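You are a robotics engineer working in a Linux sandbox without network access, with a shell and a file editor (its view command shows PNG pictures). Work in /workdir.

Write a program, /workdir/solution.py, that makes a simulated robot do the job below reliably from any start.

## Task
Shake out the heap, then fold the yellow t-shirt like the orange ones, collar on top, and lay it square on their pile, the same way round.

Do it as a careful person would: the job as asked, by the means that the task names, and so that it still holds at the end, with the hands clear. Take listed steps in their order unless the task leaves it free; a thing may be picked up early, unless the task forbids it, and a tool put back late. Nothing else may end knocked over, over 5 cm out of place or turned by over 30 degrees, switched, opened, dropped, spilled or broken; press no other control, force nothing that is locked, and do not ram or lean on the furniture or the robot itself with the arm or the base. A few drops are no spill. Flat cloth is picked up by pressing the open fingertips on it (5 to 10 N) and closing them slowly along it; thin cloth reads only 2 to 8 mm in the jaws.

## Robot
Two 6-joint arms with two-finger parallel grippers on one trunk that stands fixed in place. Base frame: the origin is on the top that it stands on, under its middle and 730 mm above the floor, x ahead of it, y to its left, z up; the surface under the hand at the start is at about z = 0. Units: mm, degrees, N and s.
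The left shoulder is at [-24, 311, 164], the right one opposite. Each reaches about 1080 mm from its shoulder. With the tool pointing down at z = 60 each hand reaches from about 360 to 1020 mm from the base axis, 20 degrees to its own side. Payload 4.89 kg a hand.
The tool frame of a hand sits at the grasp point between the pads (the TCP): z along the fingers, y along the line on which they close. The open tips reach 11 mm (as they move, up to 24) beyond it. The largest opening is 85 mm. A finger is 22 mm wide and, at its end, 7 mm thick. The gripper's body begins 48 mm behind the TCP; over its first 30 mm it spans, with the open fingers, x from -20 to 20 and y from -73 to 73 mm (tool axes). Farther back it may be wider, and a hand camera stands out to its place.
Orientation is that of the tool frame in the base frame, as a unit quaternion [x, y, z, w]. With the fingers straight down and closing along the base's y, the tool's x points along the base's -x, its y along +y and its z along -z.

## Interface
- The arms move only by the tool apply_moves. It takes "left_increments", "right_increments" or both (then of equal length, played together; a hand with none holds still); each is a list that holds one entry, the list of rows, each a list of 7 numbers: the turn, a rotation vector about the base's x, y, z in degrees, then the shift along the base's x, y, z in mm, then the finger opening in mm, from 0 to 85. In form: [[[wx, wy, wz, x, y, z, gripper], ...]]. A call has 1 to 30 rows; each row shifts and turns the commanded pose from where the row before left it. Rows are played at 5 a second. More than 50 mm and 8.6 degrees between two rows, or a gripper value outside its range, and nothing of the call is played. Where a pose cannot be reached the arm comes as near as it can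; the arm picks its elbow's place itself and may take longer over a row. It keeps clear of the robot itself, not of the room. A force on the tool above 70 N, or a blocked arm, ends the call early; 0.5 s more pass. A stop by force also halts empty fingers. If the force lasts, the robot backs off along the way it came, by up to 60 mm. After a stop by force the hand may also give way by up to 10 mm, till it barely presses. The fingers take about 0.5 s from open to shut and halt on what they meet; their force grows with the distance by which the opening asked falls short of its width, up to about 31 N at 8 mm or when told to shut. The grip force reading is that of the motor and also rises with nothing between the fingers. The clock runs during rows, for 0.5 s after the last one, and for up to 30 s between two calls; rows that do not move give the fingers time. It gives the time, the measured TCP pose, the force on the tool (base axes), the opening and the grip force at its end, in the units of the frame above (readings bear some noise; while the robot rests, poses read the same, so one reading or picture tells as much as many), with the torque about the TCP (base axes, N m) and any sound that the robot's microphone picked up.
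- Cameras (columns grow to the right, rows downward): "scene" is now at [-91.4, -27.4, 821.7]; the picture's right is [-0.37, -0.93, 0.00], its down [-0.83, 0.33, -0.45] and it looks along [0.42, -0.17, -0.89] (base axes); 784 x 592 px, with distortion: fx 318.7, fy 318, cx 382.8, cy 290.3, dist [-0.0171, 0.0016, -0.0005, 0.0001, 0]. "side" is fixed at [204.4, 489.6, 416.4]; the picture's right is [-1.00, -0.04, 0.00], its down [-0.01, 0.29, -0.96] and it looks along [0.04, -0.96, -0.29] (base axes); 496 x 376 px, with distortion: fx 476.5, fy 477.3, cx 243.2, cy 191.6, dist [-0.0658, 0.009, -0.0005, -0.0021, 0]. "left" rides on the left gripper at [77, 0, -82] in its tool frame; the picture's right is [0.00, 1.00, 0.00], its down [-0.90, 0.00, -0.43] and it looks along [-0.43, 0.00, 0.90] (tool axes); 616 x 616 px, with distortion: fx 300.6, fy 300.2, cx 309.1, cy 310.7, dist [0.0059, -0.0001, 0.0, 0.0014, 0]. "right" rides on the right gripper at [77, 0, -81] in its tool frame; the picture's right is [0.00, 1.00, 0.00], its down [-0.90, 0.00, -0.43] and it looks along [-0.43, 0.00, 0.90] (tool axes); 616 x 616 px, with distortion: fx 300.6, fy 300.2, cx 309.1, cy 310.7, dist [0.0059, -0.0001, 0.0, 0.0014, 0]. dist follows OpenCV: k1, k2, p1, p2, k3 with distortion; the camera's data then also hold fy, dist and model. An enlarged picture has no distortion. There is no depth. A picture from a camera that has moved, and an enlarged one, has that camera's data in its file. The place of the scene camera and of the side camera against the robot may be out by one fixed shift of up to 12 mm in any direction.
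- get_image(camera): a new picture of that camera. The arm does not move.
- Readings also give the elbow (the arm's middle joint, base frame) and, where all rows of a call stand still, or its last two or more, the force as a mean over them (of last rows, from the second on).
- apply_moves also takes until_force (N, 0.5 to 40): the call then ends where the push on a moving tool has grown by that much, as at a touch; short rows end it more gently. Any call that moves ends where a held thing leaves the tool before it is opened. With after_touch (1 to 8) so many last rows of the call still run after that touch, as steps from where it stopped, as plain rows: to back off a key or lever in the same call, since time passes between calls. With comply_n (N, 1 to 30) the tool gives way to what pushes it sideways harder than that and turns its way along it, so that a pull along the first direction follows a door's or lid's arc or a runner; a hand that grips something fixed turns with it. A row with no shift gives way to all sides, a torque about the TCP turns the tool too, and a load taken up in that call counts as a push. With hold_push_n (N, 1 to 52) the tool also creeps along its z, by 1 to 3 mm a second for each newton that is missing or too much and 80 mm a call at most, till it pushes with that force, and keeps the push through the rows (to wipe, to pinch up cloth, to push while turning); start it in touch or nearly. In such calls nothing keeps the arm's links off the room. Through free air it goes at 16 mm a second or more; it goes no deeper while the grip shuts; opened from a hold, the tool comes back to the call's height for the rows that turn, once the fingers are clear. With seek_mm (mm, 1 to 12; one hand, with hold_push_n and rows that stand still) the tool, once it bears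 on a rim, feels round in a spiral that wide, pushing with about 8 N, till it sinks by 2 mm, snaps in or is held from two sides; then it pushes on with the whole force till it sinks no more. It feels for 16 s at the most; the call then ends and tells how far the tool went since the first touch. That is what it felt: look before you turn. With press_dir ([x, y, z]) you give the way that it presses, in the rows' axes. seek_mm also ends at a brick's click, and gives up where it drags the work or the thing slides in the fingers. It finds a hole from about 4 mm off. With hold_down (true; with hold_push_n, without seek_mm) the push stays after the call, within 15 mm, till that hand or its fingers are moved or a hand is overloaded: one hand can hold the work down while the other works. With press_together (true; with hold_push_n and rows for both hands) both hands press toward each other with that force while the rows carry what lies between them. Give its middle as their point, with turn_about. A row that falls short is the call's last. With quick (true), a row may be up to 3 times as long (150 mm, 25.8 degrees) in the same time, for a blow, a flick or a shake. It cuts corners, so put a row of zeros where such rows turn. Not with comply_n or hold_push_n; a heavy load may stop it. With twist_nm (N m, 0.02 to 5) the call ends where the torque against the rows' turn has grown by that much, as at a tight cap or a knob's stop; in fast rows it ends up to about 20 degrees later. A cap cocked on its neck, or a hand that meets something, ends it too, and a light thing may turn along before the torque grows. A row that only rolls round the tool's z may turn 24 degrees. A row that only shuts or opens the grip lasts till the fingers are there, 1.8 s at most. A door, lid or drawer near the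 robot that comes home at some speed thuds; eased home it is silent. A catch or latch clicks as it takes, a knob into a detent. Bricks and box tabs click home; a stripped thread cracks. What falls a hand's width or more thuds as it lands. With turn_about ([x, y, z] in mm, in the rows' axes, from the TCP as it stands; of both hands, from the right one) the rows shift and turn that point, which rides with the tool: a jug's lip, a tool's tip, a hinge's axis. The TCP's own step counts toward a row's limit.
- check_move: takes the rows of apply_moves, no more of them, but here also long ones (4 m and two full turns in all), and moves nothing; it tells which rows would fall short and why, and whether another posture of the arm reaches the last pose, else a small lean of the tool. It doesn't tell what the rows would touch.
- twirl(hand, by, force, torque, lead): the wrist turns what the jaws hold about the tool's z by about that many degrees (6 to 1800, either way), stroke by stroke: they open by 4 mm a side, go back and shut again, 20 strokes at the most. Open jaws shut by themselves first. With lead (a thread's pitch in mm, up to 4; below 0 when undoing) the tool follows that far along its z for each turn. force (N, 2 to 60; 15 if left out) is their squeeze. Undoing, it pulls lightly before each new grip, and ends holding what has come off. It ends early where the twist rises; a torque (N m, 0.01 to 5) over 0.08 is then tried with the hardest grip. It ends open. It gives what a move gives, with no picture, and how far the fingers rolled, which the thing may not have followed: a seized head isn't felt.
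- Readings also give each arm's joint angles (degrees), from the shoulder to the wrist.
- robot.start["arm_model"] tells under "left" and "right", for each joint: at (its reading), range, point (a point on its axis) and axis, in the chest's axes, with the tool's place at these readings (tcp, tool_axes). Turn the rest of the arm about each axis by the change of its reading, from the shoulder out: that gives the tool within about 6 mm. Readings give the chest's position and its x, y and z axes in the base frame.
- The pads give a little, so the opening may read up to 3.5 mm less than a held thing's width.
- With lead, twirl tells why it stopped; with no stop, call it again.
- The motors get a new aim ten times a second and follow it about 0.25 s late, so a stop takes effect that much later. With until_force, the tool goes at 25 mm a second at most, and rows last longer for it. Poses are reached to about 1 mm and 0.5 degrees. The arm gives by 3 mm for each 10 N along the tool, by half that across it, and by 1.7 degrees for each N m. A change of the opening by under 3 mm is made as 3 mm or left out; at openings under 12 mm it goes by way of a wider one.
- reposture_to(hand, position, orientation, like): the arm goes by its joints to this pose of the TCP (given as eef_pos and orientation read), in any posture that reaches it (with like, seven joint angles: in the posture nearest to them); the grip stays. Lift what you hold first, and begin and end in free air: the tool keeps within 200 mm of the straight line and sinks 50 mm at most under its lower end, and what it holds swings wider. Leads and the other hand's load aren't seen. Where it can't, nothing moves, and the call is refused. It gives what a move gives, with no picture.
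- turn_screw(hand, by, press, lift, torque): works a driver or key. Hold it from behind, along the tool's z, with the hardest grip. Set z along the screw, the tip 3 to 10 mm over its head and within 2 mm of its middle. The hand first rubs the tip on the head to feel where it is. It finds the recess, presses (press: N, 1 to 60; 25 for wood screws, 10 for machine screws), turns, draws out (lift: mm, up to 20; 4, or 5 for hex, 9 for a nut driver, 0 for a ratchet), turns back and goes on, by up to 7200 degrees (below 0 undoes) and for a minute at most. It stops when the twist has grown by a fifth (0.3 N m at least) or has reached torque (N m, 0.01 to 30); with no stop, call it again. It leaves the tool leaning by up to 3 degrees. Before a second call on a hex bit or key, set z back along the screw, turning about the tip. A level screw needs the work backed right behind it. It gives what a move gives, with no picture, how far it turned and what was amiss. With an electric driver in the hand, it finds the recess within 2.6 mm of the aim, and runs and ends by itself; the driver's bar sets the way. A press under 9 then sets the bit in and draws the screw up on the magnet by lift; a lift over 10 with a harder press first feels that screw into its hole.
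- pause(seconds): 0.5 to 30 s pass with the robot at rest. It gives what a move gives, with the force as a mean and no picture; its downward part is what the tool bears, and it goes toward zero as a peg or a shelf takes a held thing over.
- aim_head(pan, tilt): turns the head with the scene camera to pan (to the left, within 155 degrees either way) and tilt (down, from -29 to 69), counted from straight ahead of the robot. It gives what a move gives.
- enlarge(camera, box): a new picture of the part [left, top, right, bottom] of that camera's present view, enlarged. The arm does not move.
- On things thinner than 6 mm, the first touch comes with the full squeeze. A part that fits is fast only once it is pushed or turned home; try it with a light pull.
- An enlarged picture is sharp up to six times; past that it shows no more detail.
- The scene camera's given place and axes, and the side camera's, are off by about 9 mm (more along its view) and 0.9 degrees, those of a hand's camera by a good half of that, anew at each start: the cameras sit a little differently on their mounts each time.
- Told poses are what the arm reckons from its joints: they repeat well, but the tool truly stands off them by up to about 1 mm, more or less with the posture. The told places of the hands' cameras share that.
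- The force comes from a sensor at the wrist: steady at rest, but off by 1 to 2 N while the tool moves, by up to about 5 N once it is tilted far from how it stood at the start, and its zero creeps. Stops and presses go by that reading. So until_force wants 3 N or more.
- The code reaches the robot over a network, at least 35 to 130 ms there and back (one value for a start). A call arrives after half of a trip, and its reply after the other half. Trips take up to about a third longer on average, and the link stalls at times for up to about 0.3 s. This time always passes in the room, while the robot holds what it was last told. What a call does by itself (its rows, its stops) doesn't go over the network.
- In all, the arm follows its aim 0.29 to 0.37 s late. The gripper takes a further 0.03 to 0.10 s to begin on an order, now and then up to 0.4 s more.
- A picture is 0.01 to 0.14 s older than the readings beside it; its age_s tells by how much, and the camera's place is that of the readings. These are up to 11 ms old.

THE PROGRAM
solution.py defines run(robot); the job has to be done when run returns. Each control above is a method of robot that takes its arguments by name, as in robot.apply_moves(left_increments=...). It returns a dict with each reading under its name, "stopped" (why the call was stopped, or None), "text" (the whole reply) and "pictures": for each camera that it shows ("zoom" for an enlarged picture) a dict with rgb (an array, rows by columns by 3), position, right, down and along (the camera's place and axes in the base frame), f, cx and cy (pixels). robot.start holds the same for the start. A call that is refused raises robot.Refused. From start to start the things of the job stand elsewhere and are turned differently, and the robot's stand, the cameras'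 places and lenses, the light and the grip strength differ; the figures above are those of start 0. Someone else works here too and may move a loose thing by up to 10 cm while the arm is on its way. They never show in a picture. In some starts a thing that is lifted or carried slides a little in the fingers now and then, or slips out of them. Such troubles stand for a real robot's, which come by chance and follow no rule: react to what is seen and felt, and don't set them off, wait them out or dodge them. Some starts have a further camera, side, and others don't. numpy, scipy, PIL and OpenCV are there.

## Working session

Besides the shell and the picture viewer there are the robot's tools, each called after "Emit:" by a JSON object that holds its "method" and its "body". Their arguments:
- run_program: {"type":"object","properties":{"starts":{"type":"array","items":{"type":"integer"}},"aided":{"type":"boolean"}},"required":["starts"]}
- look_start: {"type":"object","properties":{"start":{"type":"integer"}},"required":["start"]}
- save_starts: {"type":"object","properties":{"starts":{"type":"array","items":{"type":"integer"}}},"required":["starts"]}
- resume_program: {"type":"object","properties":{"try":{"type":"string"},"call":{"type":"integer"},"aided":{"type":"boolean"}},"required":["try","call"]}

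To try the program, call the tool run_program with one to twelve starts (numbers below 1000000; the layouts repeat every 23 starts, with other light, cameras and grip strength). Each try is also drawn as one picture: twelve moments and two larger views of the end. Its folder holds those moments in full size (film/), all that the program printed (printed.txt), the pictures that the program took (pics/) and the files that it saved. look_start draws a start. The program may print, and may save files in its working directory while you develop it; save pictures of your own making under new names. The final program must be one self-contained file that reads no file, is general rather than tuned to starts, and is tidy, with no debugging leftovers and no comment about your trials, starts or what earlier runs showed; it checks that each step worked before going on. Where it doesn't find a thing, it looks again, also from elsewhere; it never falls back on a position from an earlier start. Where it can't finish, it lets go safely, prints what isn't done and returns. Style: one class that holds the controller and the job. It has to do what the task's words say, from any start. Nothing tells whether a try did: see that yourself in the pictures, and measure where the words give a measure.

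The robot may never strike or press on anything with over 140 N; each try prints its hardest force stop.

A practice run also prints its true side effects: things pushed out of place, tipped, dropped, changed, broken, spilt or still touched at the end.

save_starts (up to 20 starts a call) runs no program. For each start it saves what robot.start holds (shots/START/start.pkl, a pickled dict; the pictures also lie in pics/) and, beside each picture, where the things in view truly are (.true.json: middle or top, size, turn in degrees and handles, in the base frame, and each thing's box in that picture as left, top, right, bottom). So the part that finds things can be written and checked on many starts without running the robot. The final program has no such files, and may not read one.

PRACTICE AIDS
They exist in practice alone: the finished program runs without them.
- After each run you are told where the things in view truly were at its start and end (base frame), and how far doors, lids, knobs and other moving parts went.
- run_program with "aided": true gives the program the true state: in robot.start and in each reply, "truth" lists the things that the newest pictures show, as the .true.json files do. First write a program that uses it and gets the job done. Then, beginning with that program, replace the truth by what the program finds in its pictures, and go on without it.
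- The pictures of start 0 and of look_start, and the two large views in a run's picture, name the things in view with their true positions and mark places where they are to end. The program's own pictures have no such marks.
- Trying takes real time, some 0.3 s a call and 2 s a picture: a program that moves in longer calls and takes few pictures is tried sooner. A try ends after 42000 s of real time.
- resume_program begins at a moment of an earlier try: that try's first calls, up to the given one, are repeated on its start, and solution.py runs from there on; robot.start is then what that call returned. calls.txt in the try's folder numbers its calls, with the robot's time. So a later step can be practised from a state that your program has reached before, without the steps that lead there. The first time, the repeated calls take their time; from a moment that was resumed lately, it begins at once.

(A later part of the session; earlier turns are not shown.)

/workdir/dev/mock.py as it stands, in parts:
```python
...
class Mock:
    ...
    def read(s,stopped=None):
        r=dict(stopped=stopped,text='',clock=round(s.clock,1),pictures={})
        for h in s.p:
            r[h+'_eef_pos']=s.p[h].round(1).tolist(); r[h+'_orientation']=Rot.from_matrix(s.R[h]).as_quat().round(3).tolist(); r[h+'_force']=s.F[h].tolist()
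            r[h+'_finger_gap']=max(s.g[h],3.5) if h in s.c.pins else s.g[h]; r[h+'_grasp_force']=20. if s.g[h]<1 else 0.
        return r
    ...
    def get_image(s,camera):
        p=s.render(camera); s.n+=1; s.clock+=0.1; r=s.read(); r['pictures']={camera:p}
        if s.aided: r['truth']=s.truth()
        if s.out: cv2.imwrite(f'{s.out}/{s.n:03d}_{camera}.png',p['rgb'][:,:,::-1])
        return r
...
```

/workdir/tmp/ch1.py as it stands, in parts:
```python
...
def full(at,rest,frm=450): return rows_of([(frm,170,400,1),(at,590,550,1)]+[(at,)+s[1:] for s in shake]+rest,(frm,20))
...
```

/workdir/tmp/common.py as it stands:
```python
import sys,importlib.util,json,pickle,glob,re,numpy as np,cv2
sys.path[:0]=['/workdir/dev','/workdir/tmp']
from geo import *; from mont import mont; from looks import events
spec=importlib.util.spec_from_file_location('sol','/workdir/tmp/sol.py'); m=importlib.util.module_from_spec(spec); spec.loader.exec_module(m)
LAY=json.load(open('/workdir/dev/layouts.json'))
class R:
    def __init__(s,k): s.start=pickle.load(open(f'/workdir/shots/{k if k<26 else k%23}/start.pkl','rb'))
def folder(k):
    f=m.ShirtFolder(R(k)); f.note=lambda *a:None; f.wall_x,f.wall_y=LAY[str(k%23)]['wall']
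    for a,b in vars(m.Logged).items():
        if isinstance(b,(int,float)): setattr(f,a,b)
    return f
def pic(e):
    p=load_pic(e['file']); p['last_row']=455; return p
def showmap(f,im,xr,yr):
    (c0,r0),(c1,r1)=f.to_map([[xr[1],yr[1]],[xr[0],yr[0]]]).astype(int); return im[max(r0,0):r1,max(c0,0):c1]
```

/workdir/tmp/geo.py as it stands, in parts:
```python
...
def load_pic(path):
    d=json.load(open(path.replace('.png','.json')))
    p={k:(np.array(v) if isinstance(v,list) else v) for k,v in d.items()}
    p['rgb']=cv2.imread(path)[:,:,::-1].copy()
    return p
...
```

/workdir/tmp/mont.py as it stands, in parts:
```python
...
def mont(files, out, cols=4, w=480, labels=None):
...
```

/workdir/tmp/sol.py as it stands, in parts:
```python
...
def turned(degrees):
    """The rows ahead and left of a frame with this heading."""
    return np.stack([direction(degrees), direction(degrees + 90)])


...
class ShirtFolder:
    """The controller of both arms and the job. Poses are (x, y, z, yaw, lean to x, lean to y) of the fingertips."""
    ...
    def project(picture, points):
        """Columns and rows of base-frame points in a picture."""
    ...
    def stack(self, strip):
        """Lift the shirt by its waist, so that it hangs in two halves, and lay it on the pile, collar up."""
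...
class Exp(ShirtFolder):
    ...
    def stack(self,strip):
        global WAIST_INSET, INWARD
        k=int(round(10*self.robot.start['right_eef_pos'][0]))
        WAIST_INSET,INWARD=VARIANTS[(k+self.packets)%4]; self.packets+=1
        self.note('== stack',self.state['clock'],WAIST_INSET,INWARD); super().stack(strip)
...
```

```bash
cd /workdir; grep -A60 "== stack" runs/024_start63/log.txt | cut -c1-900 | head -90; cat tmp/geo.py; cat tmp/fin3.py; cat tmp/mont.py
```

```text
== stack 119.5 32.0 5.0
#56 t=None real=1 get_image [] {'camera': 'left'}  
   truth [{"name":"yellow t-shirt","centre":[426.0,-247.0,8.0],"corners":[[337.0,7.0,5.0],[352.0,-459.0,13.0],[528.0,-451.0,15.0],[506.0,11.0,12.0]],"top_z":25.0,"own_corners":[[452.0,7.0,2.0],[383.0,-3.0,4.0],[487.0,-356.0,7.0],[370.0,-373.0,7.0]],"lies_open":0.49,"neck":[437.0,-466.0,2.0]},{"name":"folded orange t-shirt","centre":[236.0,183.0,37.0],"size":[215.0,244.0,21.0],"yaw":-96.0,"tilt":0,"foot_top_z":[27.0,47.0]},{"name":"folded orange t-shirt","centre":[233.0,170.0,16.0],"size":[215.0,244.0,21.0],"yaw":-99.0,"tilt":0,"foot_top_z":[4.0,28.0]}]
pile [234.37, 180.98] -5.93 [227.3, 203.26]
waist [-5, 15]
pinch {'left': [480.0, -225.0], 'right': [362.0, -230.0]}
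#57 t=122.7 real=8 apply_moves [11] {}  
      left [480, -225, 6, -178, 6, 0] F [-0.2, -0.1, 0.3] gap 60.9
      right [361, -229, 8, 2, 15, 1] F [1.0, 0.2, 0.5] gap 60.1
#58 t=127.1 real=87 apply_moves [12] {'hold_push_n': 9.0}  
      left [482, -226, 5, -178, 6, -1] F [0.0, -0.1, 7.0] gap 12.8
      right [364, -229, 7, 2, 15, 1] F [1.7, -0.1, 8.4] gap 12.4
#59 t=133.0 real=141 apply_moves [2] {}  
      left [481, -225, 12, -178, 6, 0] F [-0.5, 0.3, -0.6] gap 6.3
      right [363, -229, 16, 2, 14, 1] F [1.9, -0.3, 0.3] gap 6.3
#60 t=137.7 real=105 apply_moves [20] {}  
      left [411, 223, 268, -96, 0, 0] F [-0.5, 0.2, 0.2] gap 6.3
      right [399, 104, 267, 84, 2, 20] F [0.8, 1.1, -1.1] gap 6.3
#61 t=None real=3 get_image [] {'camera': 'scene'}  
   truth [{"name":"yellow t-shirt","centre":[407.0,168.0,169.0],"corners":[[355.0,101.0,60.0],[425.0,64.0,68.0],[454.0,260.0,68.0],[374.0,257.0,57.0]],"top_z":290.0,"own_corners":[[408.0,228.0,51.0],[394.0,135.0,44.0],[384.0,179.0,121.0],[424.0,125.0,125.0]],"lies_open":0.09,"neck":[430.0,171.0,47.0]},{"name":"folded orange t-shirt","centre":[236.0,183.0,37.0],"size":[215.0,244.0,21.0],"yaw":-96.0,"tilt":0,"foot_top_z":[27.0,47.0]},{"name":"folded orange t-shirt","centre":[233.0,170.0,16.0],"size":[215.0,244.0,21.0],"yaw":-99.0,"tilt":0,"foot_top_z":[4.0,28.0]}]
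#62 t=None real=2 get_image [] {'camera': 'side'}  
   truth [{"name":"yellow t-shirt","centre":[408.0,168.0,169.0],"corners":[[358.0,102.0,59.0],[428.0,64.0,69.0],[455.0,260.0,69.0],[379.0,257.0,79.0]],"top_z":290.0,"own_corners":[[412.0,227.0,51.0],[398.0,135.0,44.0],[386.0,179.0,120.0],[425.0,125.0,125.0]],"lies_open":0.09,"neck":[433.0,170.0,48.0]},{"name":"folded orange t-shirt","centre":[236.0,183.0,37.0],"size":[215.0,244.0,21.0],"yaw":-96.0,"tilt":0,"foot_top_z":[27.0,47.0]},{"name":"folded orange t-shirt","centre":[233.0,170.0,16.0],"size":[215.0,244.0,21.0],"yaw":-99.0,"tilt":0,"foot_top_z":[4.0,28.0]}]
#63 t=139.1 real=26 apply_moves [3] {}  
      left [411, 223, 268, -96, 0, -6] F [0.0, -0.7, 0.1] gap 6.3
      right [398, 103, 268, 84, 3, 26] F [1.2, 1.7, -1.3] gap 6.3
inward 12.0
#64 t=None real=2 get_image [] {'camera': 'scene'}  
   truth [{"name":"yellow t-shirt","centre":[405.0,166.0,170.0],"corners":[[370.0,87.0,205.0],[432.0,75.0,80.0],[450.0,243.0,78.0],[367.0,249.0,56.0]],"top_z":292.0,"own_corners":[[399.0,214.0,50.0],[395.0,138.0,46.0],[379.0,175.0,123.0],[427.0,126.0,127.0]],"lies_open":0.09,"neck":[432.0,169.0,50.0]},{"name":"folded orange t-shirt","centre":[236.0,183.0,37.0],"size":[215.0,244.0,21.0],"yaw":-96.0,"tilt":0,"foot_top_z":[27.0,47.0]},{"name":"folded orange t-shirt","centre":[233.0,170.0,16.0],"size":[215.0,244.0,21.0],"yaw":-99.0,"tilt":0,"foot_top_z":[4.0,28.0]}]
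#65 t=140.5 real=27 apply_moves [3] {}  
      left [410, 223, 267, -96, 0, -1] F [-0.4, 0.0, -0.5] gap 6.3
      right [399, 103, 267, 84, 2, 21] F [0.8, 0.8, -0.9] gap 6.3
inward 5.0
#66 t=None real=2 get_image [] {'camera': 'scene'}  
   truth [{"name":"yellow t-shirt","centre":[406.0,167.0,168.0],"corners":[[354.0,102.0,60.0],[427.0,63.0,69.0],[453.0,257.0,67.0],[365.0,257.0,57.0]],"top_z":290.0,"own_corners":[[401.0,226.0,49.0],[395.0,134.0,43.0],[384.0,176.0,120.0],[424.0,124.0,124.0]],"lies_open":0.09,"neck":[430.0,169.0,47.0]},{"name":"folded orange t-shirt","centre":[236.0,183.0,37.0],"size":[215.0,244.0,21.0],"yaw":-96.0,"tilt":0,"foot_top_z":[27.0,47.0]},{"name":"folded orange t-shirt","centre":[233.0,170.0,16.0],"size":[215.0,244.0,21.0],"yaw":-99.0,"tilt":0,"foot_top_z":[4.0,28.0]}]
#67 t=143.2 real=69 apply_moves [10] {}  
      left [149, 251, 67, -96, 8, 13] F [0.1, 0.4, 0.0] gap 6.3
      right [137, 130, 67, 84, 7, 24] F [2.0, 1.4, 0.0] gap 6.3
#68 t=None real=3 get_image [] {'camera': 'scene'}  
   truth [{"name":"yellow t-shirt","centre":[237.0,184.0,60.0],"corners":[[128.0,101.0,66.0],[339.0,69.0,50.0],[350.0,286.0,52.0],[144.0,282.0,68.0]],"top_z":90.0,"own_corners":[[352.0,234.0,54.0],[346.0,134.0,57.0],[278.0,183.0,57.0],[279.0,136.0,66.0]],"lies_open":0.26,"neck":[361.0,170.0,50.0]},{"name":"folded orange t-shirt","centre":[236.0,183.0,37.0],"size":[215.0,244.0,21.0],"yaw":-96.0,"tilt":0,"foot_top_z":[27.0,47.0]},{"name":"folded orange t-shirt","centre":[233.0,170.0,16.0],"size":[215.0,244.0,21.0],"yaw":-99.0,"tilt":0,"foot_top_z":[4.0,28.0]}]
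#69 t=None real=2 get_image [] {'camera': 'side'}  
   truth [{"name":"yellow t-shirt","centre":[238.0,184.0,60.0],"corners":[[128.0,101.0,66.0],[339.0,69.0,49.0],[350.0,286.0,51.0],[144.0,282.0,69.0]],"top_z":91.0,"own_corners":[[353.0,234.0,54.0],[346.0,134.0,57.0],[278.0,183.0,57.0],[279.0,136.0,66.0]],"lies_open":0.26,"neck":[361.0,170.0,51.0]},{"name":"folded orange t-shirt","centre":[236.0,183.0,37.0],"size":[215.0,244.0,21.0],"yaw":-96.0,"tilt":0,"foot_top_z":[27.0,47.0]},{"name":"folded orange t-shirt","centre":[233.0,170.0,16.0],"size":[215.0,244.0,21.0],"yaw":-99.0,"tilt":0,"foot_top_z":[4.0,28.0]}]
== check_pile 143.2
#70 t=145.3 real=38 apply_moves [4] {}  
      left [146, 245, 161, -96, 10, 11] F [-0.8, 0.9, -1.0] gap 34.4
      right [133, 120, 160, 84, 9, 21] F [0.9, 0.7, -0.3] gap 34.4
before pat
#71 t=None real=1 get_image [] {'camera': 'scene'}  
   truth [{"name":"yellow t-shirt","centre":[238.0,184.0,59.0],"corners":[[121.0,104.0,62.0],[339.0,69.0,49.0],[358.0,277.0,71.0],[141.0,285.0,76.0]],"top_z":88.0,"own_corners":[[353.0,234.0,54.0],[347.0,134.0,57.0],[279.0,183.0,57.0],[279.0,136.0,66.0]],"lies_open":0.27,"neck":[361.0,170.0,50.0]},{"name":"folded orange t-shirt","centre":[236.0,183.0,37.0],"size":[215.0,244.0,21.0],"yaw":-96.0,"tilt":0,"foot_top_z":[27.0,47.0]},{"name":"folded orange t-shirt","centre":[233.0,170.0,16.0],"size":[215.0,244.0,21.0],"yaw":-99.0,"tilt":0,"foot_top_z":[4.0,28.0]}]
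#72 t=None real=0 get_image [] {'camera': 'side'}  
   truth [{"name":"yellow t-shirt","centre":[238.0,184.0,59.0],"corners":[[121.0,104.0,62.0],[339.0,69.0,49.0],[358.0,277.0,71.0],[141.0,285.0,76.0]],"top_z":88.0,"own_corners":[[353.0,234.0,54.0],[347.0,134.0,57.0],[279.0,183.0,57.0],[279.0,136.0,66.0]],"lies_open":0.27,"neck":[361.0,170.0,50.0]},{"name":"folded orange t-shirt","centre":[236.0,183.0,37.0],"size":[215.0,244.0,21.0],"yaw":-96.0,"tilt":0,"foot_top_z":[27.0,47.0]},{"name":"folded orange t-shirt","centre":[233.0,170.0,16.0],"size":[215.0,244.0,21.0],"yaw":-99.0,"tilt":0,"foot_top_z":[4.0,28.0]}]
#73 t=148.2 real=40 apply_moves [10] {}  
      left [144, 271, 105, -96, -2, 23] F [-1.1, 1.0, -1.1] gap 14.5
      right [127, 112, 104, 84, 7, 24] F [1.0, 1.0, -0.4] gap 14.5
after pat
#74 t=None real=2 get_image [] {'camera': 'scene'}  
   truth [{"name":"yellow t-shirt","centre":[237.0,184.0,59.0],"corners":[[118.0,104.0,66.0],[339.0,69.0,49.0],[350.0,286.0,51.0],[137.0,289.0,68.0]],"top_z":81.0,"own_corners":[[353.0,234.0,54.0],[347.0,134.0,57.0],[279.0,183.0,57.0],[279.0,136.0,66.0]],"lies_open":0.28,"neck":[361.0,170.0,50.0]},{"name":"folded orange t-shirt","centre":[236.0,183.0,37.0],"size":[215.0,244.0,21.0],"yaw":-96.0,"tilt":0,"foot_top_z":[27.0,47.0]},{"name":"folded orange t-shirt","centre":[233.0,170.0,16.0],"size":[215.0,244.0,21.0],"yaw":-99.0,"tilt":0,"foot_top_z":[4.0,28.0]}]
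#75 t=None real=1 get_image [] {'camera': 'side'}  
   truth [{"name":"yellow t-shirt","centre":[237.0,184.0,59.0],"corners":[[118.0,104.0,66.0],[339.0,69.0,49.0],[350.0,286.0,51.0],[137.0,289.0,68.0]],"top_z":81.0,"own_corners":[[353.0,234.0,54.0],[347.0,134.0,57.0],[279.0,183.0,57.0],[279.0,136.0,66.0]],"lies_open":0.28,"neck":[361.0,170.0,50.0]},{"name":"folded orange t-shirt","centre":[236.0,183.0,37.0],"size":[215.0,244.0,21.0],"yaw":-96.0,"tilt":0,"foot_top_z":[27.0,47.0]},{"name":"folded orange t-shirt","centre":[233.0,170.0,16.0],"size":[215.0,244.0,21.0],"yaw":-99.0,"tilt":0,"foot_top_z":[4.0,28.0]}]
#76 t=151.1 real=2 apply_moves [9] {}  
      left [265, 146, 430, 0, 0, 0] F [-0.4, 0.4, -0.1] gap 85.3
      right [396, -242, 450, 0, 0, 0] F [0.1, 0.6, -0.4] gap 85.3
--
== stack 245.0 22.0 12.0
#117 t=None real=1 get_image [] {'camera': 'left'}  
   truth [{"name":"yellow t-shirt","centre":[428.0,-243.0,7.0],"corners":[[333.0,-455.0,25.0],[510.0,-454.0,14.0],[527.0,15.0,2.0],[344.0,12.0,16.0]],"top_z":28.0,"own_corners":[[462.0,16.0,3.0],[411.0,5.0,2.0],[473.0,-370.0,10.0],[359.0,-349.0,1.0]],"lies_open":0.49,"neck":[419.0,-462.0,2.0]},{"name":"folded orange t-shirt","centre":[236.0,183.0,37.0],"size":[215.0,244.0,21.0],"yaw":-96.0,"tilt":0,"foot_top_z":[27.0,47.0]},{"name":"folded orange t-shirt","centre":[233.0,170.0,16.0],"size":[215.0,244.0,21.0],"yaw":-99.0,"tilt":0,"foot_top_z":[4.0,28.0]}]
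pile [234.51, 180.68] -6.31 [227.21, 202.7]
waist [-5, 15]
pinch {'left': [497.0, -226.0], 'right': [357.0, -219.0]}
#118 t=249.0 real=17 apply_moves [12] {}  
      left [499, -226, 6, -182, 5, -1] F [-0.6, -0.2, 0.3] gap 59.6
      right [358, -221, 9, -2, 15, 0] F [1.9, -0.1, 1.2] gap 60.1
#119 t=252.3 real=63 apply_moves [12] {'hold_push_n': 9.0}  
      left [500, -227, 5, -182, 5, -1] F [0.3, 0.7, 9.2] gap 12.8
      right [361, -220, 6, -2, 15, 0] F [2.9, 0.0, 6.2] gap 12.0
#120 t=258.3 real=132 apply_moves [2] {}  
      left [499, -226, 12, -182, 5, -1] F [-0.7, 0.0, -0.5] gap 6.7
      right [359, -220, 14, -2, 15, 0] F [1.8, 0.4, 0.3] gap 6.1
#121 t=263.1 real=85 apply_moves [20] {}  
      left [413, 233, 266, -96, -1, -7] F [-0.4, -0.7, 0.7] gap 6.7
      right [397, 91, 267, 84, 3, 27] F [0.5, 0.9, -0.6] gap 5.2
#122 t=None real=2 get_image [] {'camera': 'scene'}  
   truth [{"name":"yellow t-shirt","centre":[405.0,166.0,168.0],"corners":[[357.0,100.0,67.0],[418.0,50.0,63.0],[470.0,247.0,72.0],[372.0,254.0,51.0]],"top_z":292.0,"own_corners":[[403.0,216.0,37.0],[400.0,130.0,61.0],[416.0,194.0,114.0],[384.0,146.0,113.0]],"lies_open":0.09,"neck":[424.0,167.0,43.0]},{"name":"folded orange t-shirt","centre":[236.0,183.0,37.0],"size":[215.0,244.0,21.0],"yaw":-96.0,"tilt":0,"foot_top_z":[27.0,47.0]},{"name":"folded orange t-shirt","centre":[233.0,170.0,16.0],"size":[215.0,244.0,21.0],"yaw":-99.0,"tilt":0,"foot_top_z":[4.0,28.0]}]
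#123 t=None real=2 get_image [] {'camera': 'side'}  
   truth [{"name":"yellow t-shirt","centre":[406.0,166.0,168.0],"corners":[[358.0,101.0,66.0],[422.0,51.0,63.0],[474.0,247.0,74.0],[370.0,254.0,51.0]],"top_z":292.0,"own_corners":[[404.0,217.0,37.0],[403.0,131.0,61.0],[418.0,194.0,115.0],[386.0,146.0,113.0]],"lies_open":0.09,"neck":[428.0,167.0,43.0]},{"name":"folded orange t-shirt","centre":[236.0,183.0,37.0],"size":[215.0,244.0,21.0],"yaw":-96.0,"tilt":0,"foot_top_z":[27.0,47.0]},{"name":"folded orange t-shirt","centre":[233.0,170.0,16.0],"size":[215.0,244.0,21.0],"yaw":-99.0,"tilt":0,"foot_top_z":[4.0,28.0]}]
#124 t=264.5 real=29 apply_moves [3] {}  
      left [413, 233, 268, -97, 0, -1] F [-0.5, 0.0, -1.0] gap 6.7
      right [396, 90, 267, 83, 2, 21] F [0.6, 0.6, -1.2] gap 5.2
inward 5.0
#125 t=None real=2 get_image [] {'camera': 'scene'}  
   truth [{"name":"yellow t-shirt","centre":[405.0,167.0,167.0],"corners":[[347.0,94.0,66.0],[413.0,50.0,62.0],[470.0,253.0,73.0],[369.0,263.0,54.0]],"top_z":290.0,"own_corners":[[407.0,232.0,37.0],[395.0,125.0,58.0],[420.0,187.0,111.0],[387.0,152.0,110.0]],"lies_open":0.09,"neck":[429.0,168.0,44.0]},{"name":"folded orange t-shirt","centre":[236.0,183.0,37.0],"size":[215.0,244.0,21.0],"yaw":-96.0,"tilt":0,"foot_top_z":[27.0,47.0]},{"name":"folded orange t-shirt","centre":[233.0,170.0,16.0],"size":[215.0,244.0,21.0],"yaw":-99.0,"tilt":0,"foot_top_z":[4.0,28.0]}]
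import numpy as np, cv2, pickle, json
def load_pic(path):
    d=json.load(open(path.replace('.png','.json')))
    p={k:(np.array(v) if isinstance(v,list) else v) for k,v in d.items()}
    p['rgb']=cv2.imread(path)[:,:,::-1].copy()
    return p
def project(p,P):
    P=np.asarray(P,float)-p['position']
    z=P@p['along']; x=P@p['right']/z; y=P@p['down']/z
    if 'dist' in p:
        k1,k2,p1,p2,k3=p['dist']; r2=x*x+y*y
        g=1+k1*r2+k2*r2*r2+k3*r2**3
        x,y=x*g+2*p1*x*y+p2*(r2+2*x*x), y*g+p1*(r2+2*y*y)+2*p2*x*y
    u=p['f']*x+p['cx']; v=p.get('fy',p['f'])*y+p['cy']
    u=np.where(z>1,u,-1e4)
    return np.stack([u,v],-1)
def ray(p,uv):
    uv=np.asarray(uv,float).reshape(-1,1,2)
    K=np.array([[p['f'],0,p['cx']],[0,p.get('fy',p['f']),p['cy']],[0,0,1]])
    n=cv2.undistortPoints(uv,K,np.array(p.get('dist',np.zeros(5)),float)).reshape(-1,2)
    return n[:,:1]*p['right']+n[:,1:]*p['down']+p['along']
def onplane(p,uv,z=0):
    d=ray(p,uv); t=(z-p['position'][2])/d[:,2]
    return p['position']+d*t[:,None]
def ortho(p,z=0,xr=(-250,750),yr=(-850,750),s=1.5,grid=True):
    xs=np.arange(xr[1],xr[0],-s); ys=np.arange(yr[1],yr[0],-s)
    Y,X=np.meshgrid(ys,xs)
    uv=project(p,np.stack([X,Y,np.full_like(X,z)],-1)).astype(np.float32)
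    im=cv2.remap(p['rgb'][:,:,::-1],uv[...,0],uv[...,1],cv2.INTER_LINEAR)
    if grid:
        o=im.copy()
        for x in range(-1000,1000,100):
            r=int((xr[1]-x)/s); cv2.line(o,(0,r),(im.shape[1],r),(255,255,255),1); cv2.putText(im,str(x),(2,r-2),0,0.4,(0,255,255),1)
        for y in range(-1000,1000,100):
            c=int((yr[1]-y)/s); cv2.line(o,(c,0),(c,im.shape[0]),(255,255,255),1); cv2.putText(im,str(y),(c+2,im.shape[0]-4),0,0.4,(0,255,255),1)
        im=cv2.addWeighted(im,0.8,o,0.2,0)
    return im
"""each strip that was stacked, and its packet in the true pile frame (true pile rectangle, +15 and +25 mm)"""
from common import *
mode=sys.argv[1]; ims=[];lab=[]
for d in sys.argv[2:]:
    log=open('/workdir/runs/'+d+'/log.txt').read().split('\n')
    for e in events('/workdir/runs/'+d):
        n=' '.join(e['notes'])
        if not e['file'] or e['cam'] not in m.HANDS: continue
        p=load_pic(e['file']); cam=[x for x in log if x.startswith('camera '+e['cam'])]
        if cam: p['position']=p['position']-[*eval(cam[0].split(' ',2)[2]),0]
        if mode=='strip' and 'neat' in n and 'packet' not in n:
            b=[x for x in e['notes'] if x.startswith('box')][0]; px,py=eval(b[4:b.index(']')+1])
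            ims.append(ortho(p,9,(px-150,px+150),(py-280,py+280),1.0)); lab.append(d+' '+[x for x in e['notes'] if x.startswith('neat')][0])
        if mode=='packet' and 'packet' in n:
            T=[x for x in e['notes'] if x.strip().startswith('truth')]
            if T:
                o=max([t for t in json.loads(T[0].strip()[6:]) if 'orange' in t['name']],key=lambda t:t['centre'][2]); c,a=np.array(o['centre'][:2]),o['yaw']+90
            else:
                pl=[x for x in log if x.startswith('pile')][-1]; c=np.array(eval(pl[5:pl.index(']')+1])); a=float(pl[pl.index(']')+1:].split()[0])
            S=0.7; u,v=np.meshgrid(np.arange(165,-165,-S),np.arange(165,-165,-S),indexing='ij')
            P=np.dstack([c+np.stack([u,v],-1)@m.turned(a),np.full(u.shape,60.)])
            x,y=m.ShirtFolder.project(p,P); im=cv2.remap(p['rgb'],x,y,cv2.INTER_CUBIC)[:,:,::-1].copy()
            q=lambda u,v:(int((165-v)/S),int((165-u)/S))
            for g,col in((0,(255,255,0)),(25,(0,0,255))): cv2.rectangle(im,q(122+g,107.5+g),q(-122-g,-107.5-g),col,1)
            cv2.line(im,q(160,0),q(130,0),(255,255,0),1)
            ims.append(im); lab.append(d)
mont(ims,'/workdir/tmp/m1.png',4,480,lab)
import sys, cv2, numpy as np
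def mont(files, out, cols=4, w=480, labels=None):
    ims=[]
    for i,f in enumerate(files):
        im=cv2.imread(f) if isinstance(f,str) else f
        h=int(im.shape[0]*w/im.shape[1]); im=cv2.resize(im,(w,h),interpolation=cv2.INTER_AREA)
        cv2.putText(im,str(labels[i]) if labels else (f[-28:] if isinstance(f,str) else str(i)),(4,16),0,0.5,(0,255,255),1)
        ims.append(im)
    H=max(i.shape[0] for i in ims)
    ims=[np.pad(i,((0,H-i.shape[0]),(0,0),(0,0))) for i in ims]
    while len(ims)%cols: ims.append(np.zeros_like(ims[0]))
    cv2.imwrite(out,np.vstack([np.hstack(ims[i:i+cols]) for i in range(0,len(ims),cols)]))
if __name__=='__main__':
    mont(sys.argv[4:],sys.argv[1],int(sys.argv[2]),int(sys.argv[3]))
```

```bash
cd /workdir; cat tmp/common.py; cat > tmp/a24.py <<'E'
"""table of each packet: truth box corners in the pile frame at hang, laid, released, patted"""
import sys,glob,re,json,numpy as np
def fr(T):
    o=[t for t in T if 'orange' in t['name']]; y=[t for t in T if 'yellow' in t['name']]
    return (max(o,key=lambda t:t['centre'][2]) if o else None),(y[0] if y else None)
for d in sorted(glob.glob('runs/%s_*'%sys.argv[1])):
    stage=None; pile=None
    for l in open(d+'/log.txt'):
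        if l.startswith('== stack'): print(d[5:],l.strip()[3:]); stage='strip'; seen=set()
        elif l.startswith('waist'): stage='hang'
        elif l.startswith('inward'): stage='in'+l.split()[1]
        elif 'apply_moves' in l and stage and stage.startswith('in') and '[3]' not in l: stage='laid'
        elif l.startswith('before pat'): stage='free'
        elif l.startswith('after pat'): stage='pat'
        elif l.startswith(('== set_down','== shake')): stage=None
        elif l.startswith('   truth') and stage:
            o,y=fr(json.loads(l[9:]))
            if o and o['centre'][2]>30: pile=o
            if not y or stage in seen or not pile: continue
            seen.add(stage)
            if stage=='strip': continue
            a=np.radians(pile['yaw']+90); M=np.array([[np.cos(a),np.sin(a)],[-np.sin(a),np.cos(a)]]); c=np.array(pile['centre'][:2])
            f=lambda P:((np.array(P)[...,:2]-c)@M.T).round().astype(int)
            C=f(y['corners']); O=f(y['own_corners']); z=np.array(y['corners'])[:,2].astype(int)
            print('   %-7s'%stage,'across',C[:,1].min(),C[:,1].max(),'w',np.ptp(C[:,1]),'along',C[:,0].min(),C[:,0].max(),'top',int(y['top_z']),'hem',sorted(O[:2,1].tolist()),'neck',f(y['neck']).tolist(),'C',[(*map(int,p),int(h)) for p,h in zip(C,z)] if stage in('free','pat') else '')
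E
python3 tmp/a24.py 024
```

```text
import sys,importlib.util,json,pickle,glob,re,numpy as np,cv2
sys.path[:0]=['/workdir/dev','/workdir/tmp']
from geo import *; from mont import mont; from looks import events
spec=importlib.util.spec_from_file_location('sol','/workdir/tmp/sol.py'); m=importlib.util.module_from_spec(spec); spec.loader.exec_module(m)
LAY=json.load(open('/workdir/dev/layouts.json'))
class R:
    def __init__(s,k): s.start=pickle.load(open(f'/workdir/shots/{k if k<26 else k%23}/start.pkl','rb'))
def folder(k):
    f=m.ShirtFolder(R(k)); f.note=lambda *a:None; f.wall_x,f.wall_y=LAY[str(k%23)]['wall']
    for a,b in vars(m.Logged).items():
        if isinstance(b,(int,float)): setattr(f,a,b)
    return f
def pic(e):
    p=load_pic(e['file']); p['last_row']=455; return p
def showmap(f,im,xr,yr):
    (c0,r0),(c1,r1)=f.to_map([[xr[1],yr[1]],[xr[0],yr[0]]]).astype(int); return im[max(r0,0):r1,max(c0,0):c1]
024_start1013 stack 193.7 22.0 12.0
   hang    across -114 80 w 194 along 124 224 top 297 hem [-82, 13] neck [195, -20] C 
   in5.0   across -118 81 w 199 along 118 224 top 295 hem [-97, 17] neck [197, -24] C 
   in12.0  across -115 78 w 193 along 121 223 top 297 hem [-86, 13] neck [194, -22] C 
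   laid    across -115 94 w 209 along -100 110 top 98 hem [-99, 4] neck [112, -30] C 
   free    across -115 89 w 204 along -121 110 top 96 hem [-100, 4] neck [111, -30] C [(-121, -91, 77), (102, -115, 50), (110, 66, 65), (-109, 89, 69)]
   pat     across -115 92 w 207 along -124 110 top 96 hem [-100, 4] neck [111, -30] C [(-124, -92, 71), (102, -115, 50), (110, 66, 65), (-111, 92, 61)]
024_start12033 stack 170.8 32.0 5.0
   hang    across -108 97 w 205 along 116 219 top 294 hem [-56, 53] neck [190, -5] C 
   in12.0  across -107 97 w 204 along 136 217 top 296 hem [-47, 42] neck [194, -1] C 
   in5.0   across -107 98 w 205 along 115 218 top 295 hem [-56, 54] neck [190, -3] C 
   laid    across -129 87 w 216 along -107 108 top 89 hem [-77, 39] neck [105, -15] C 
   free    across -126 88 w 214 along -119 108 top 83 hem [-77, 39] neck [105, -16] C [(-107, -102, 61), (96, -126, 62), (108, 87, 49), (-119, 88, 74)]
   pat     across -126 90 w 216 along -121 108 top 80 hem [-77, 39] neck [105, -16] C [(-109, -102, 56), (96, -126, 62), (108, 87, 49), (-121, 90, 66)]
024_start2050 stack 175.8 32.0 5.0
   hang    across -106 107 w 213 along 124 212 top 294 hem [-17, 66] neck [188, 2] C 
   in12.0  across -93 100 w 193 along 122 212 top 295 hem [-15, 57] neck [184, 4] C 
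   in5.0   across -105 105 w 210 along 122 213 top 293 hem [-18, 65] neck [186, 3] C 
   laid    across -118 116 w 234 along -101 96 top 94 hem [-18, 71] neck [108, -5] C 
   free    across -119 116 w 235 along -120 97 top 83 hem [-18, 70] neck [108, -5] C [(-120, 84, 75), (-114, -102, 61), (97, -119, 72), (91, 116, 66)]
   pat     across -118 116 w 234 along -122 97 top 83 hem [-18, 70] neck [108, -5] C [(-122, 87, 63), (-117, -101, 55), (97, -118, 72), (90, 116, 66)]
024_start47 stack 330.1 32.0 5.0
   hang    across -108 96 w 204 along 124 228 top 297 hem [-58, 43] neck [203, 0] C 
   in12.0  across -102 87 w 189 along 123 228 top 298 hem [-54, 36] neck [197, 2] C 
   in5.0   across -108 95 w 203 along 123 228 top 296 hem [-60, 42] neck [203, -1] C 
   laid    across -125 95 w 220 along -107 106 top 91 hem [-76, 37] neck [115, -13] C 
   free    across -125 95 w 220 along -118 107 top 84 hem [-76, 36] neck [115, -13] C [(-118, -99, 66), (89, -125, 66), (107, 95, 64), (-113, 94, 72)]
   pat     across -125 97 w 222 along -119 107 top 84 hem [-76, 36] neck [115, -13] C [(-119, -99, 62), (89, -125, 66), (107, 95, 64), (-116, 97, 64)]
024_start5071 stack 242.2 32.0 5.0
   hang    across -93 94 w 187 along 118 222 top 300 hem [-54, 63] neck [197, -16] C 
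   in12.0  across -96 85 w 181 along 115 226 top 302 hem [-51, 51] neck [196, -18] C 
   in5.0   across -93 93 w 186 along 118 222 top 300 hem [-55, 62] neck [197, -17] C 
   laid    across -115 90 w 205 along -110 96 top 107 hem [-64, 63] neck [113, -25] C 
   free    across -115 94 w 209 along -121 96 top 106 hem [-64, 62] neck [113, -25] C [(-116, 94, 66), (-121, -98, 62), (96, -115, 61), (95, 90, 58)]
   pat     across -115 96 w 211 along -122 96 top 106 hem [-64, 62] neck [113, -25] C [(-116, 96, 60), (-122, -98, 59), (96, -115, 61), (95, 90, 58)]
024_start52 stack 142.8 32.0 12.0
   hang    across -95 79 w 174 along 105 216 top 294 hem [-27, 31] neck [171, -6] C 
   in5.0   across -102 91 w 193 along 126 214 top 291 hem [-40, 47] neck [182, -4] C 
   in12.0  across -95 81 w 176 along 130 216 top 293 hem [-30, 33] neck [172, -7] C 
   laid    across -117 108 w 225 along -99 111 top 94 hem [-29, 53] neck [104, -5] C 
   free    across -117 108 w 225 along -115 111 top 86 hem [-29, 54] neck [104, -5] C [(-110, 94, 69), (-115, -89, 56), (94, -117, 65), (111, 108, 47)]
   pat     across -117 108 w 225 along -117 111 top 86 hem [-29, 54] neck [104, -5] C [(-112, 95, 63), (-117, -89, 51), (94, -117, 65), (111, 108, 47)]
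024_start54 stack 118.9 32.0 5.0
   hang    across -112 103 w 215 along 127 211 top 297 hem [-39, 72] neck [200, 1] C 
   in12.0  across -105 95 w 200 along 129 205 top 298 hem [-29, 57] neck [191, 4] C 
   in5.0   across -111 102 w 213 along 128 208 top 297 hem [-40, 73] neck [198, 1] C 
   laid    across -128 120 w 248 along -104 90 top 99 hem [-46, 79] neck [108, -5] C 
   free    across -128 120 w 248 along -118 91 top 89 hem [-46, 79] neck [108, -6] C [(-118, -94, 73), (91, -128, 54), (90, 120, 52), (-110, 84, 68)]
   pat     across -129 120 w 249 along -121 91 top 80 hem [-46, 79] neck [108, -6] C [(-119, -96, 67), (91, -129, 55), (90, 120, 52), (-121, 83, 65)]
024_start54 stack 287.0 22.0 12.0
   hang    across -118 95 w 213 along 120 209 top 296 hem [-38, 69] neck [196, -9] C 
   in5.0   across -121 97 w 218 along 118 212 top 294 hem [-46, 80] neck [199, -9] C 
   in12.0  across -120 96 w 216 along 119 211 top 296 hem [-41, 73] neck [196, -9] C 
   laid    across -111 109 w 220 along -97 106 top 93 hem [-47, 72] neck [108, -11] C 
   free    across -124 109 w 233 along -117 105 top 84 hem [-47, 72] neck [108, -11] C [(-114, -105, 71), (93, -124, 62), (105, 109, 51), (-117, 79, 69)]
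   pat     across -124 109 w 233 along -120 105 top 82 hem [-47, 72] neck [108, -11] C [(-118, -106, 65), (93, -124, 62), (105, 109, 51), (-120, 82, 60)]
024_start6085 stack 152.4 32.0 5.0
   hang    across -96 89 w 185 along 111 201 top 296 hem [-61, 41] neck [199, -5] C 
   in12.0  across -92 82 w 174 along 120 202 top 297 hem [-55, 33] neck [201, -3] C 
   in5.0   across -95 87 w 182 along 112 201 top 295 hem [-63, 38] neck [201, -5] C 
   laid    across -105 93 w 198 along -112 102 top 94 hem [-77, 38] neck [104, -8] C 
   free    across -105 93 w 198 along -123 102 top 82 hem [-77, 38] neck [105, -8] C [(-120, 76, 65), (-123, -92, 65), (92, -105, 48), (102, 93, 49)]
   pat     across -105 93 w 198 along -126 102 top 82 hem [-77, 38] neck [105, -8] C [(-121, 80, 65), (-126, -91, 62), (92, -105, 48), (102, 93, 49)]
024_start6085 stack 319.3 22.0 12.0
   hang    across -97 94 w 191 along 94 199 top 297 hem [-47, 82] neck [185, -1] C 
   in5.0   across -97 100 w 197 along 93 200 top 295 hem [-53, 91] neck [186, 2] C 
   in12.0  across -100 93 w 193 along 92 200 top 297 hem [-54, 83] neck [186, -2] C 
   laid    across -103 118 w 221 along -110 94 top 91 hem [-57, 85] neck [104, 3] C 
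   free    across -102 118 w 220 along -120 94 top 82 hem [-56, 86] neck [105, 4] C [(-117, 84, 65), (-120, -93, 72), (94, -102, 50), (86, 118, 57)]
   pat     across -102 118 w 220 along -122 94 top 82 hem [-56, 86] neck [105, 4] C [(-120, 85, 65), (-122, -94, 66), (94, -102, 50), (86, 118, 57)]
024_start63 stack 119.5 32.0 5.0
   hang    across -99 99 w 198 along 127 209 top 290 hem [-31, 63] neck [194, 8] C 
   in12.0  across -87 82 w 169 along 123 207 top 292 hem [-28, 48] neck [196, 7] C 
   in5.0   across -99 96 w 195 along 121 208 top 290 hem [-32, 60] neck [194, 6] C 
   laid    across -103 114 w 217 along -102 114 top 90 hem [-37, 63] neck [126, 0] C 
   free    across -103 106 w 209 along -106 114 top 88 hem [-37, 63] neck [126, 0] C [(-106, -91, 62), (114, -103, 49), (112, 106, 71), (-105, 92, 76)]
   pat     across -103 114 w 217 along -110 114 top 81 hem [-37, 63] neck [126, 0] C [(-109, -91, 66), (114, -103, 49), (103, 114, 51), (-110, 95, 68)]
024_start63 stack 245.0 22.0 12.0
   hang    across -113 88 w 201 along 128 226 top 292 hem [-36, 50] neck [189, 4] C 
   in5.0   across -114 94 w 208 along 120 225 top 290 hem [-41, 67] neck [194, 5] C 
   in12.0  across -113 86 w 199 along 126 228 top 292 hem [-40, 54] neck [189, 4] C 
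   laid    across -114 113 w 227 along -96 105 top 91 hem [-44, 63] neck [124, 2] C 
   free    across -113 114 w 227 along -113 106 top 84 hem [-44, 63] neck [124, 2] C [(-113, -84, 73), (106, -113, 50), (104, 114, 69), (-105, 97, 72)]
   pat     across -113 114 w 227 along -114 106 top 83 hem [-44, 63] neck [124, 2] C [(-114, -86, 55), (106, -113, 50), (104, 114, 69), (-109, 96, 79)]
024_start64 stack 183.9 32.0 5.0
   hang    across -100 94 w 194 along 127 218 top 291 hem [-82, 48] neck [196, -5] C 
   in12.0  across -96 87 w 183 along 123 218 top 292 hem [-73, 35] neck [194, -5] C 
   in5.0   across -100 94 w 194 along 128 217 top 290 hem [-83, 48] neck [195, -5] C 
   laid    across -109 93 w 202 along -101 117 top 93 hem [-97, 42] neck [112, -12] C 
   free    across -111 92 w 203 along -113 117 top 86 hem [-97, 42] neck [112, -12] C [(-113, -98, 57), (107, -111, 71), (117, 92, 47), (-113, 84, 73)]
   pat     across -111 94 w 205 along -115 117 top 83 hem [-97, 42] neck [112, -12] C [(-115, -99, 67), (107, -111, 71), (117, 92, 47), (-109, 94, 71)]
024_start66 stack 142.0 22.0 5.0
   hang    across -120 103 w 223 along 111 210 top 288 hem [-66, 77] neck [188, 3] C 
   in12.0  across -119 93 w 212 along 120 202 top 289 hem [-64, 65] neck [177, 2] C 
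   in5.0   across -121 102 w 223 along 112 203 top 288 hem [-69, 76] neck [189, 3] C 
   laid    across -125 118 w 243 along -97 101 top 94 hem [-78, 87] neck [105, 7] C 
   free    across -124 118 w 242 along -111 101 top 85 hem [-78, 87] neck [106, 7] C [(-104, 92, 58), (-111, -91, 64), (93, -124, 57), (101, 118, 48)]
   pat     across -124 118 w 242 along -117 101 top 82 hem [-78, 87] neck [106, 7] C [(-117, 87, 65), (-115, -90, 59), (93, -124, 57), (101, 118, 48)]
024_start66 stack 320.6 32.0 12.0
   hang    across -96 92 w 188 along 123 219 top 290 hem [-26, 48] neck [185, 2] C 
   in5.0   across -99 101 w 200 along 113 214 top 288 hem [-31, 64] neck [190, 5] C 
   in12.0  across -95 94 w 189 along 119 216 top 290 hem [-26, 51] neck [183, 3] C 
   laid    across -103 111 w 214 along -102 104 top 97 hem [-29, 58] neck [112, 7] C 
   free    across -103 111 w 214 along -116 104 top 86 hem [-29, 58] neck [112, 7] C [(-107, 94, 64), (-116, -91, 63), (104, -103, 67), (102, 111, 63)]
   pat     across -103 111 w 214 along -117 104 top 78 hem [-29, 58] neck [112, 7] C [(-115, 91, 64), (-117, -92, 59), (104, -103, 67), (102, 111, 63)]
```

```bash
cd /workdir; cat tmp/looks.py | head -40; cat > tmp/p24.py <<'E'
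"""each packet seen from the left camera in the true pile frame"""
from common import *
run=sys.argv[1]; ims=[];lab=[]
for d in sorted(glob.glob('/workdir/runs/%s_*'%run)):
    log=open(d+'/log.txt').read().split('\n'); cam=[x for x in log if x.startswith('camera left')]
    arm=False; pile=None; var=''
    for i,l in enumerate(log):
        if l.startswith('== stack'): var=' '.join(l.split()[3:])
        if l.startswith('== check_pile'): arm=True
        if l.startswith('   truth'):
            o=[t for t in json.loads(l[9:]) if 'orange' in t['name'] and t['centre'][2]>30]
            if o: pile=o[0]
        mm=re.match(r"#(\d+) .*get_image.*'left'",l)
        if arm and mm:
            arm=False; p=load_pic(d+'/pics/%03d_left.png'%int(mm.group(1)))
            if cam: p['position']=p['position']-[*eval(cam[0].split(' ',2)[2]),0]
            c,a=np.array(pile['centre'][:2]),pile['yaw']+90
            S=0.7; u,v=np.meshgrid(np.arange(165,-165,-S),np.arange(165,-165,-S),indexing='ij')
            P=np.dstack([c+np.stack([u,v],-1)@m.turned(a),np.full(u.shape,60.)])
            x,y=m.ShirtFolder.project(p,P); im=cv2.remap(p['rgb'],x,y,cv2.INTER_CUBIC)[:,:,::-1].copy()
            q=lambda u,v:(int((165-v)/S),int((165-u)/S))
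            for g,col in((0,(255,255,0)),(25,(0,0,255))): cv2.rectangle(im,q(122+g,107.5+g),q(-122-g,-107.5-g),col,1)
            ims.append(im); lab.append(d.split('start')[1]+' '+var+(' ok' if any(x=='accepted' for x in log[i:i+4]) else ' REJ'))
mont(ims,'/workdir/tmp/m1.png',4,440,lab)
E
cd tmp && python3 p24.py 024
```

```text
import sys,re,glob,os,numpy as np,cv2
sys.path.insert(0,'/workdir/tmp')
from geo import *; from mont import mont
def events(d):
    """(call no, camera, picture file, following notes)"""
    L=open(d+'/log.txt').read().split('\n'); ev=[]; files=sorted(glob.glob(d+'/pics/*.png')); files=[f for f in files if not os.path.basename(f).startswith('000')]
    k=0;t=0
    for i,l in enumerate(L):
        m=re.match(r'#(\d+) t=([\d.]+)',l)
        if m: t=float(m.group(2))
        m=re.match(r"#(\d+) .*get_image.*'camera': '(\w+)'",l)
        if m:
            notes=[]
            for x in L[i+1:]:
                if x.startswith('#'): break
                notes.append(x)
            ev.append(dict(n=int(m.group(1)),cam=m.group(2),file=files[k] if k<len(files) else None,notes=notes,t=t)); k+=1
    return ev
def view(e,xr=(80,680),yr=(-680,200),z=4):
    im=ortho(load_pic(e['file']),z,xr,yr,1.6)
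    for x in e['notes']:
        if x.startswith('pinch'):
            for h,p in eval(x[6:]).items(): cv2.circle(im,(int((yr[1]-p[1])/1.6),int((xr[1]-p[0])/1.6)),7,(0,0,255) if h=='right' else (255,0,0),2)
    return im
if __name__=='__main__':
    run=sys.argv[1]; kind=sys.argv[2]; ims=[];lab=[]
    for s in sys.argv[3:]:
        for e in events(f'/workdir/runs/{run}_start{s}'):
            n=' '.join(e['notes'])
            if e['file'] and (('L' in kind and re.search('match|box',n)) or ('T' in kind and 'trailing' in n)):
                ims.append(view(e)); m=re.search(r'match (\d+)',n); lab.append(f"{s} t{e['t']:.0f} "+(m.group(1) if m else 'tr'))
    mont(ims,'/workdir/tmp/m1.png',5,390,lab)Traceback (most recent call last):
  File "/workdir/tmp/p24.py", line 15, in <module>
    arm=False; p=load_pic(d+'/pics/%03d_left.png'%int(mm.group(1)))
                 ~~~~~~~~^^^^^^^^^^^^^^^^^^^^^^^^^^^^^^^^^^^^^^^^^^
  File "/workdir/tmp/geo.py", line 3, in load_pic
    d=json.load(open(path.replace('.png','.json')))
                ~~~~^^^^^^^^^^^^^^^^^^^^^^^^^^^^^^
FileNotFoundError: [Errno 2] No such file or directory: '/workdir/runs/024_start1013/pics/099_left.json'
```

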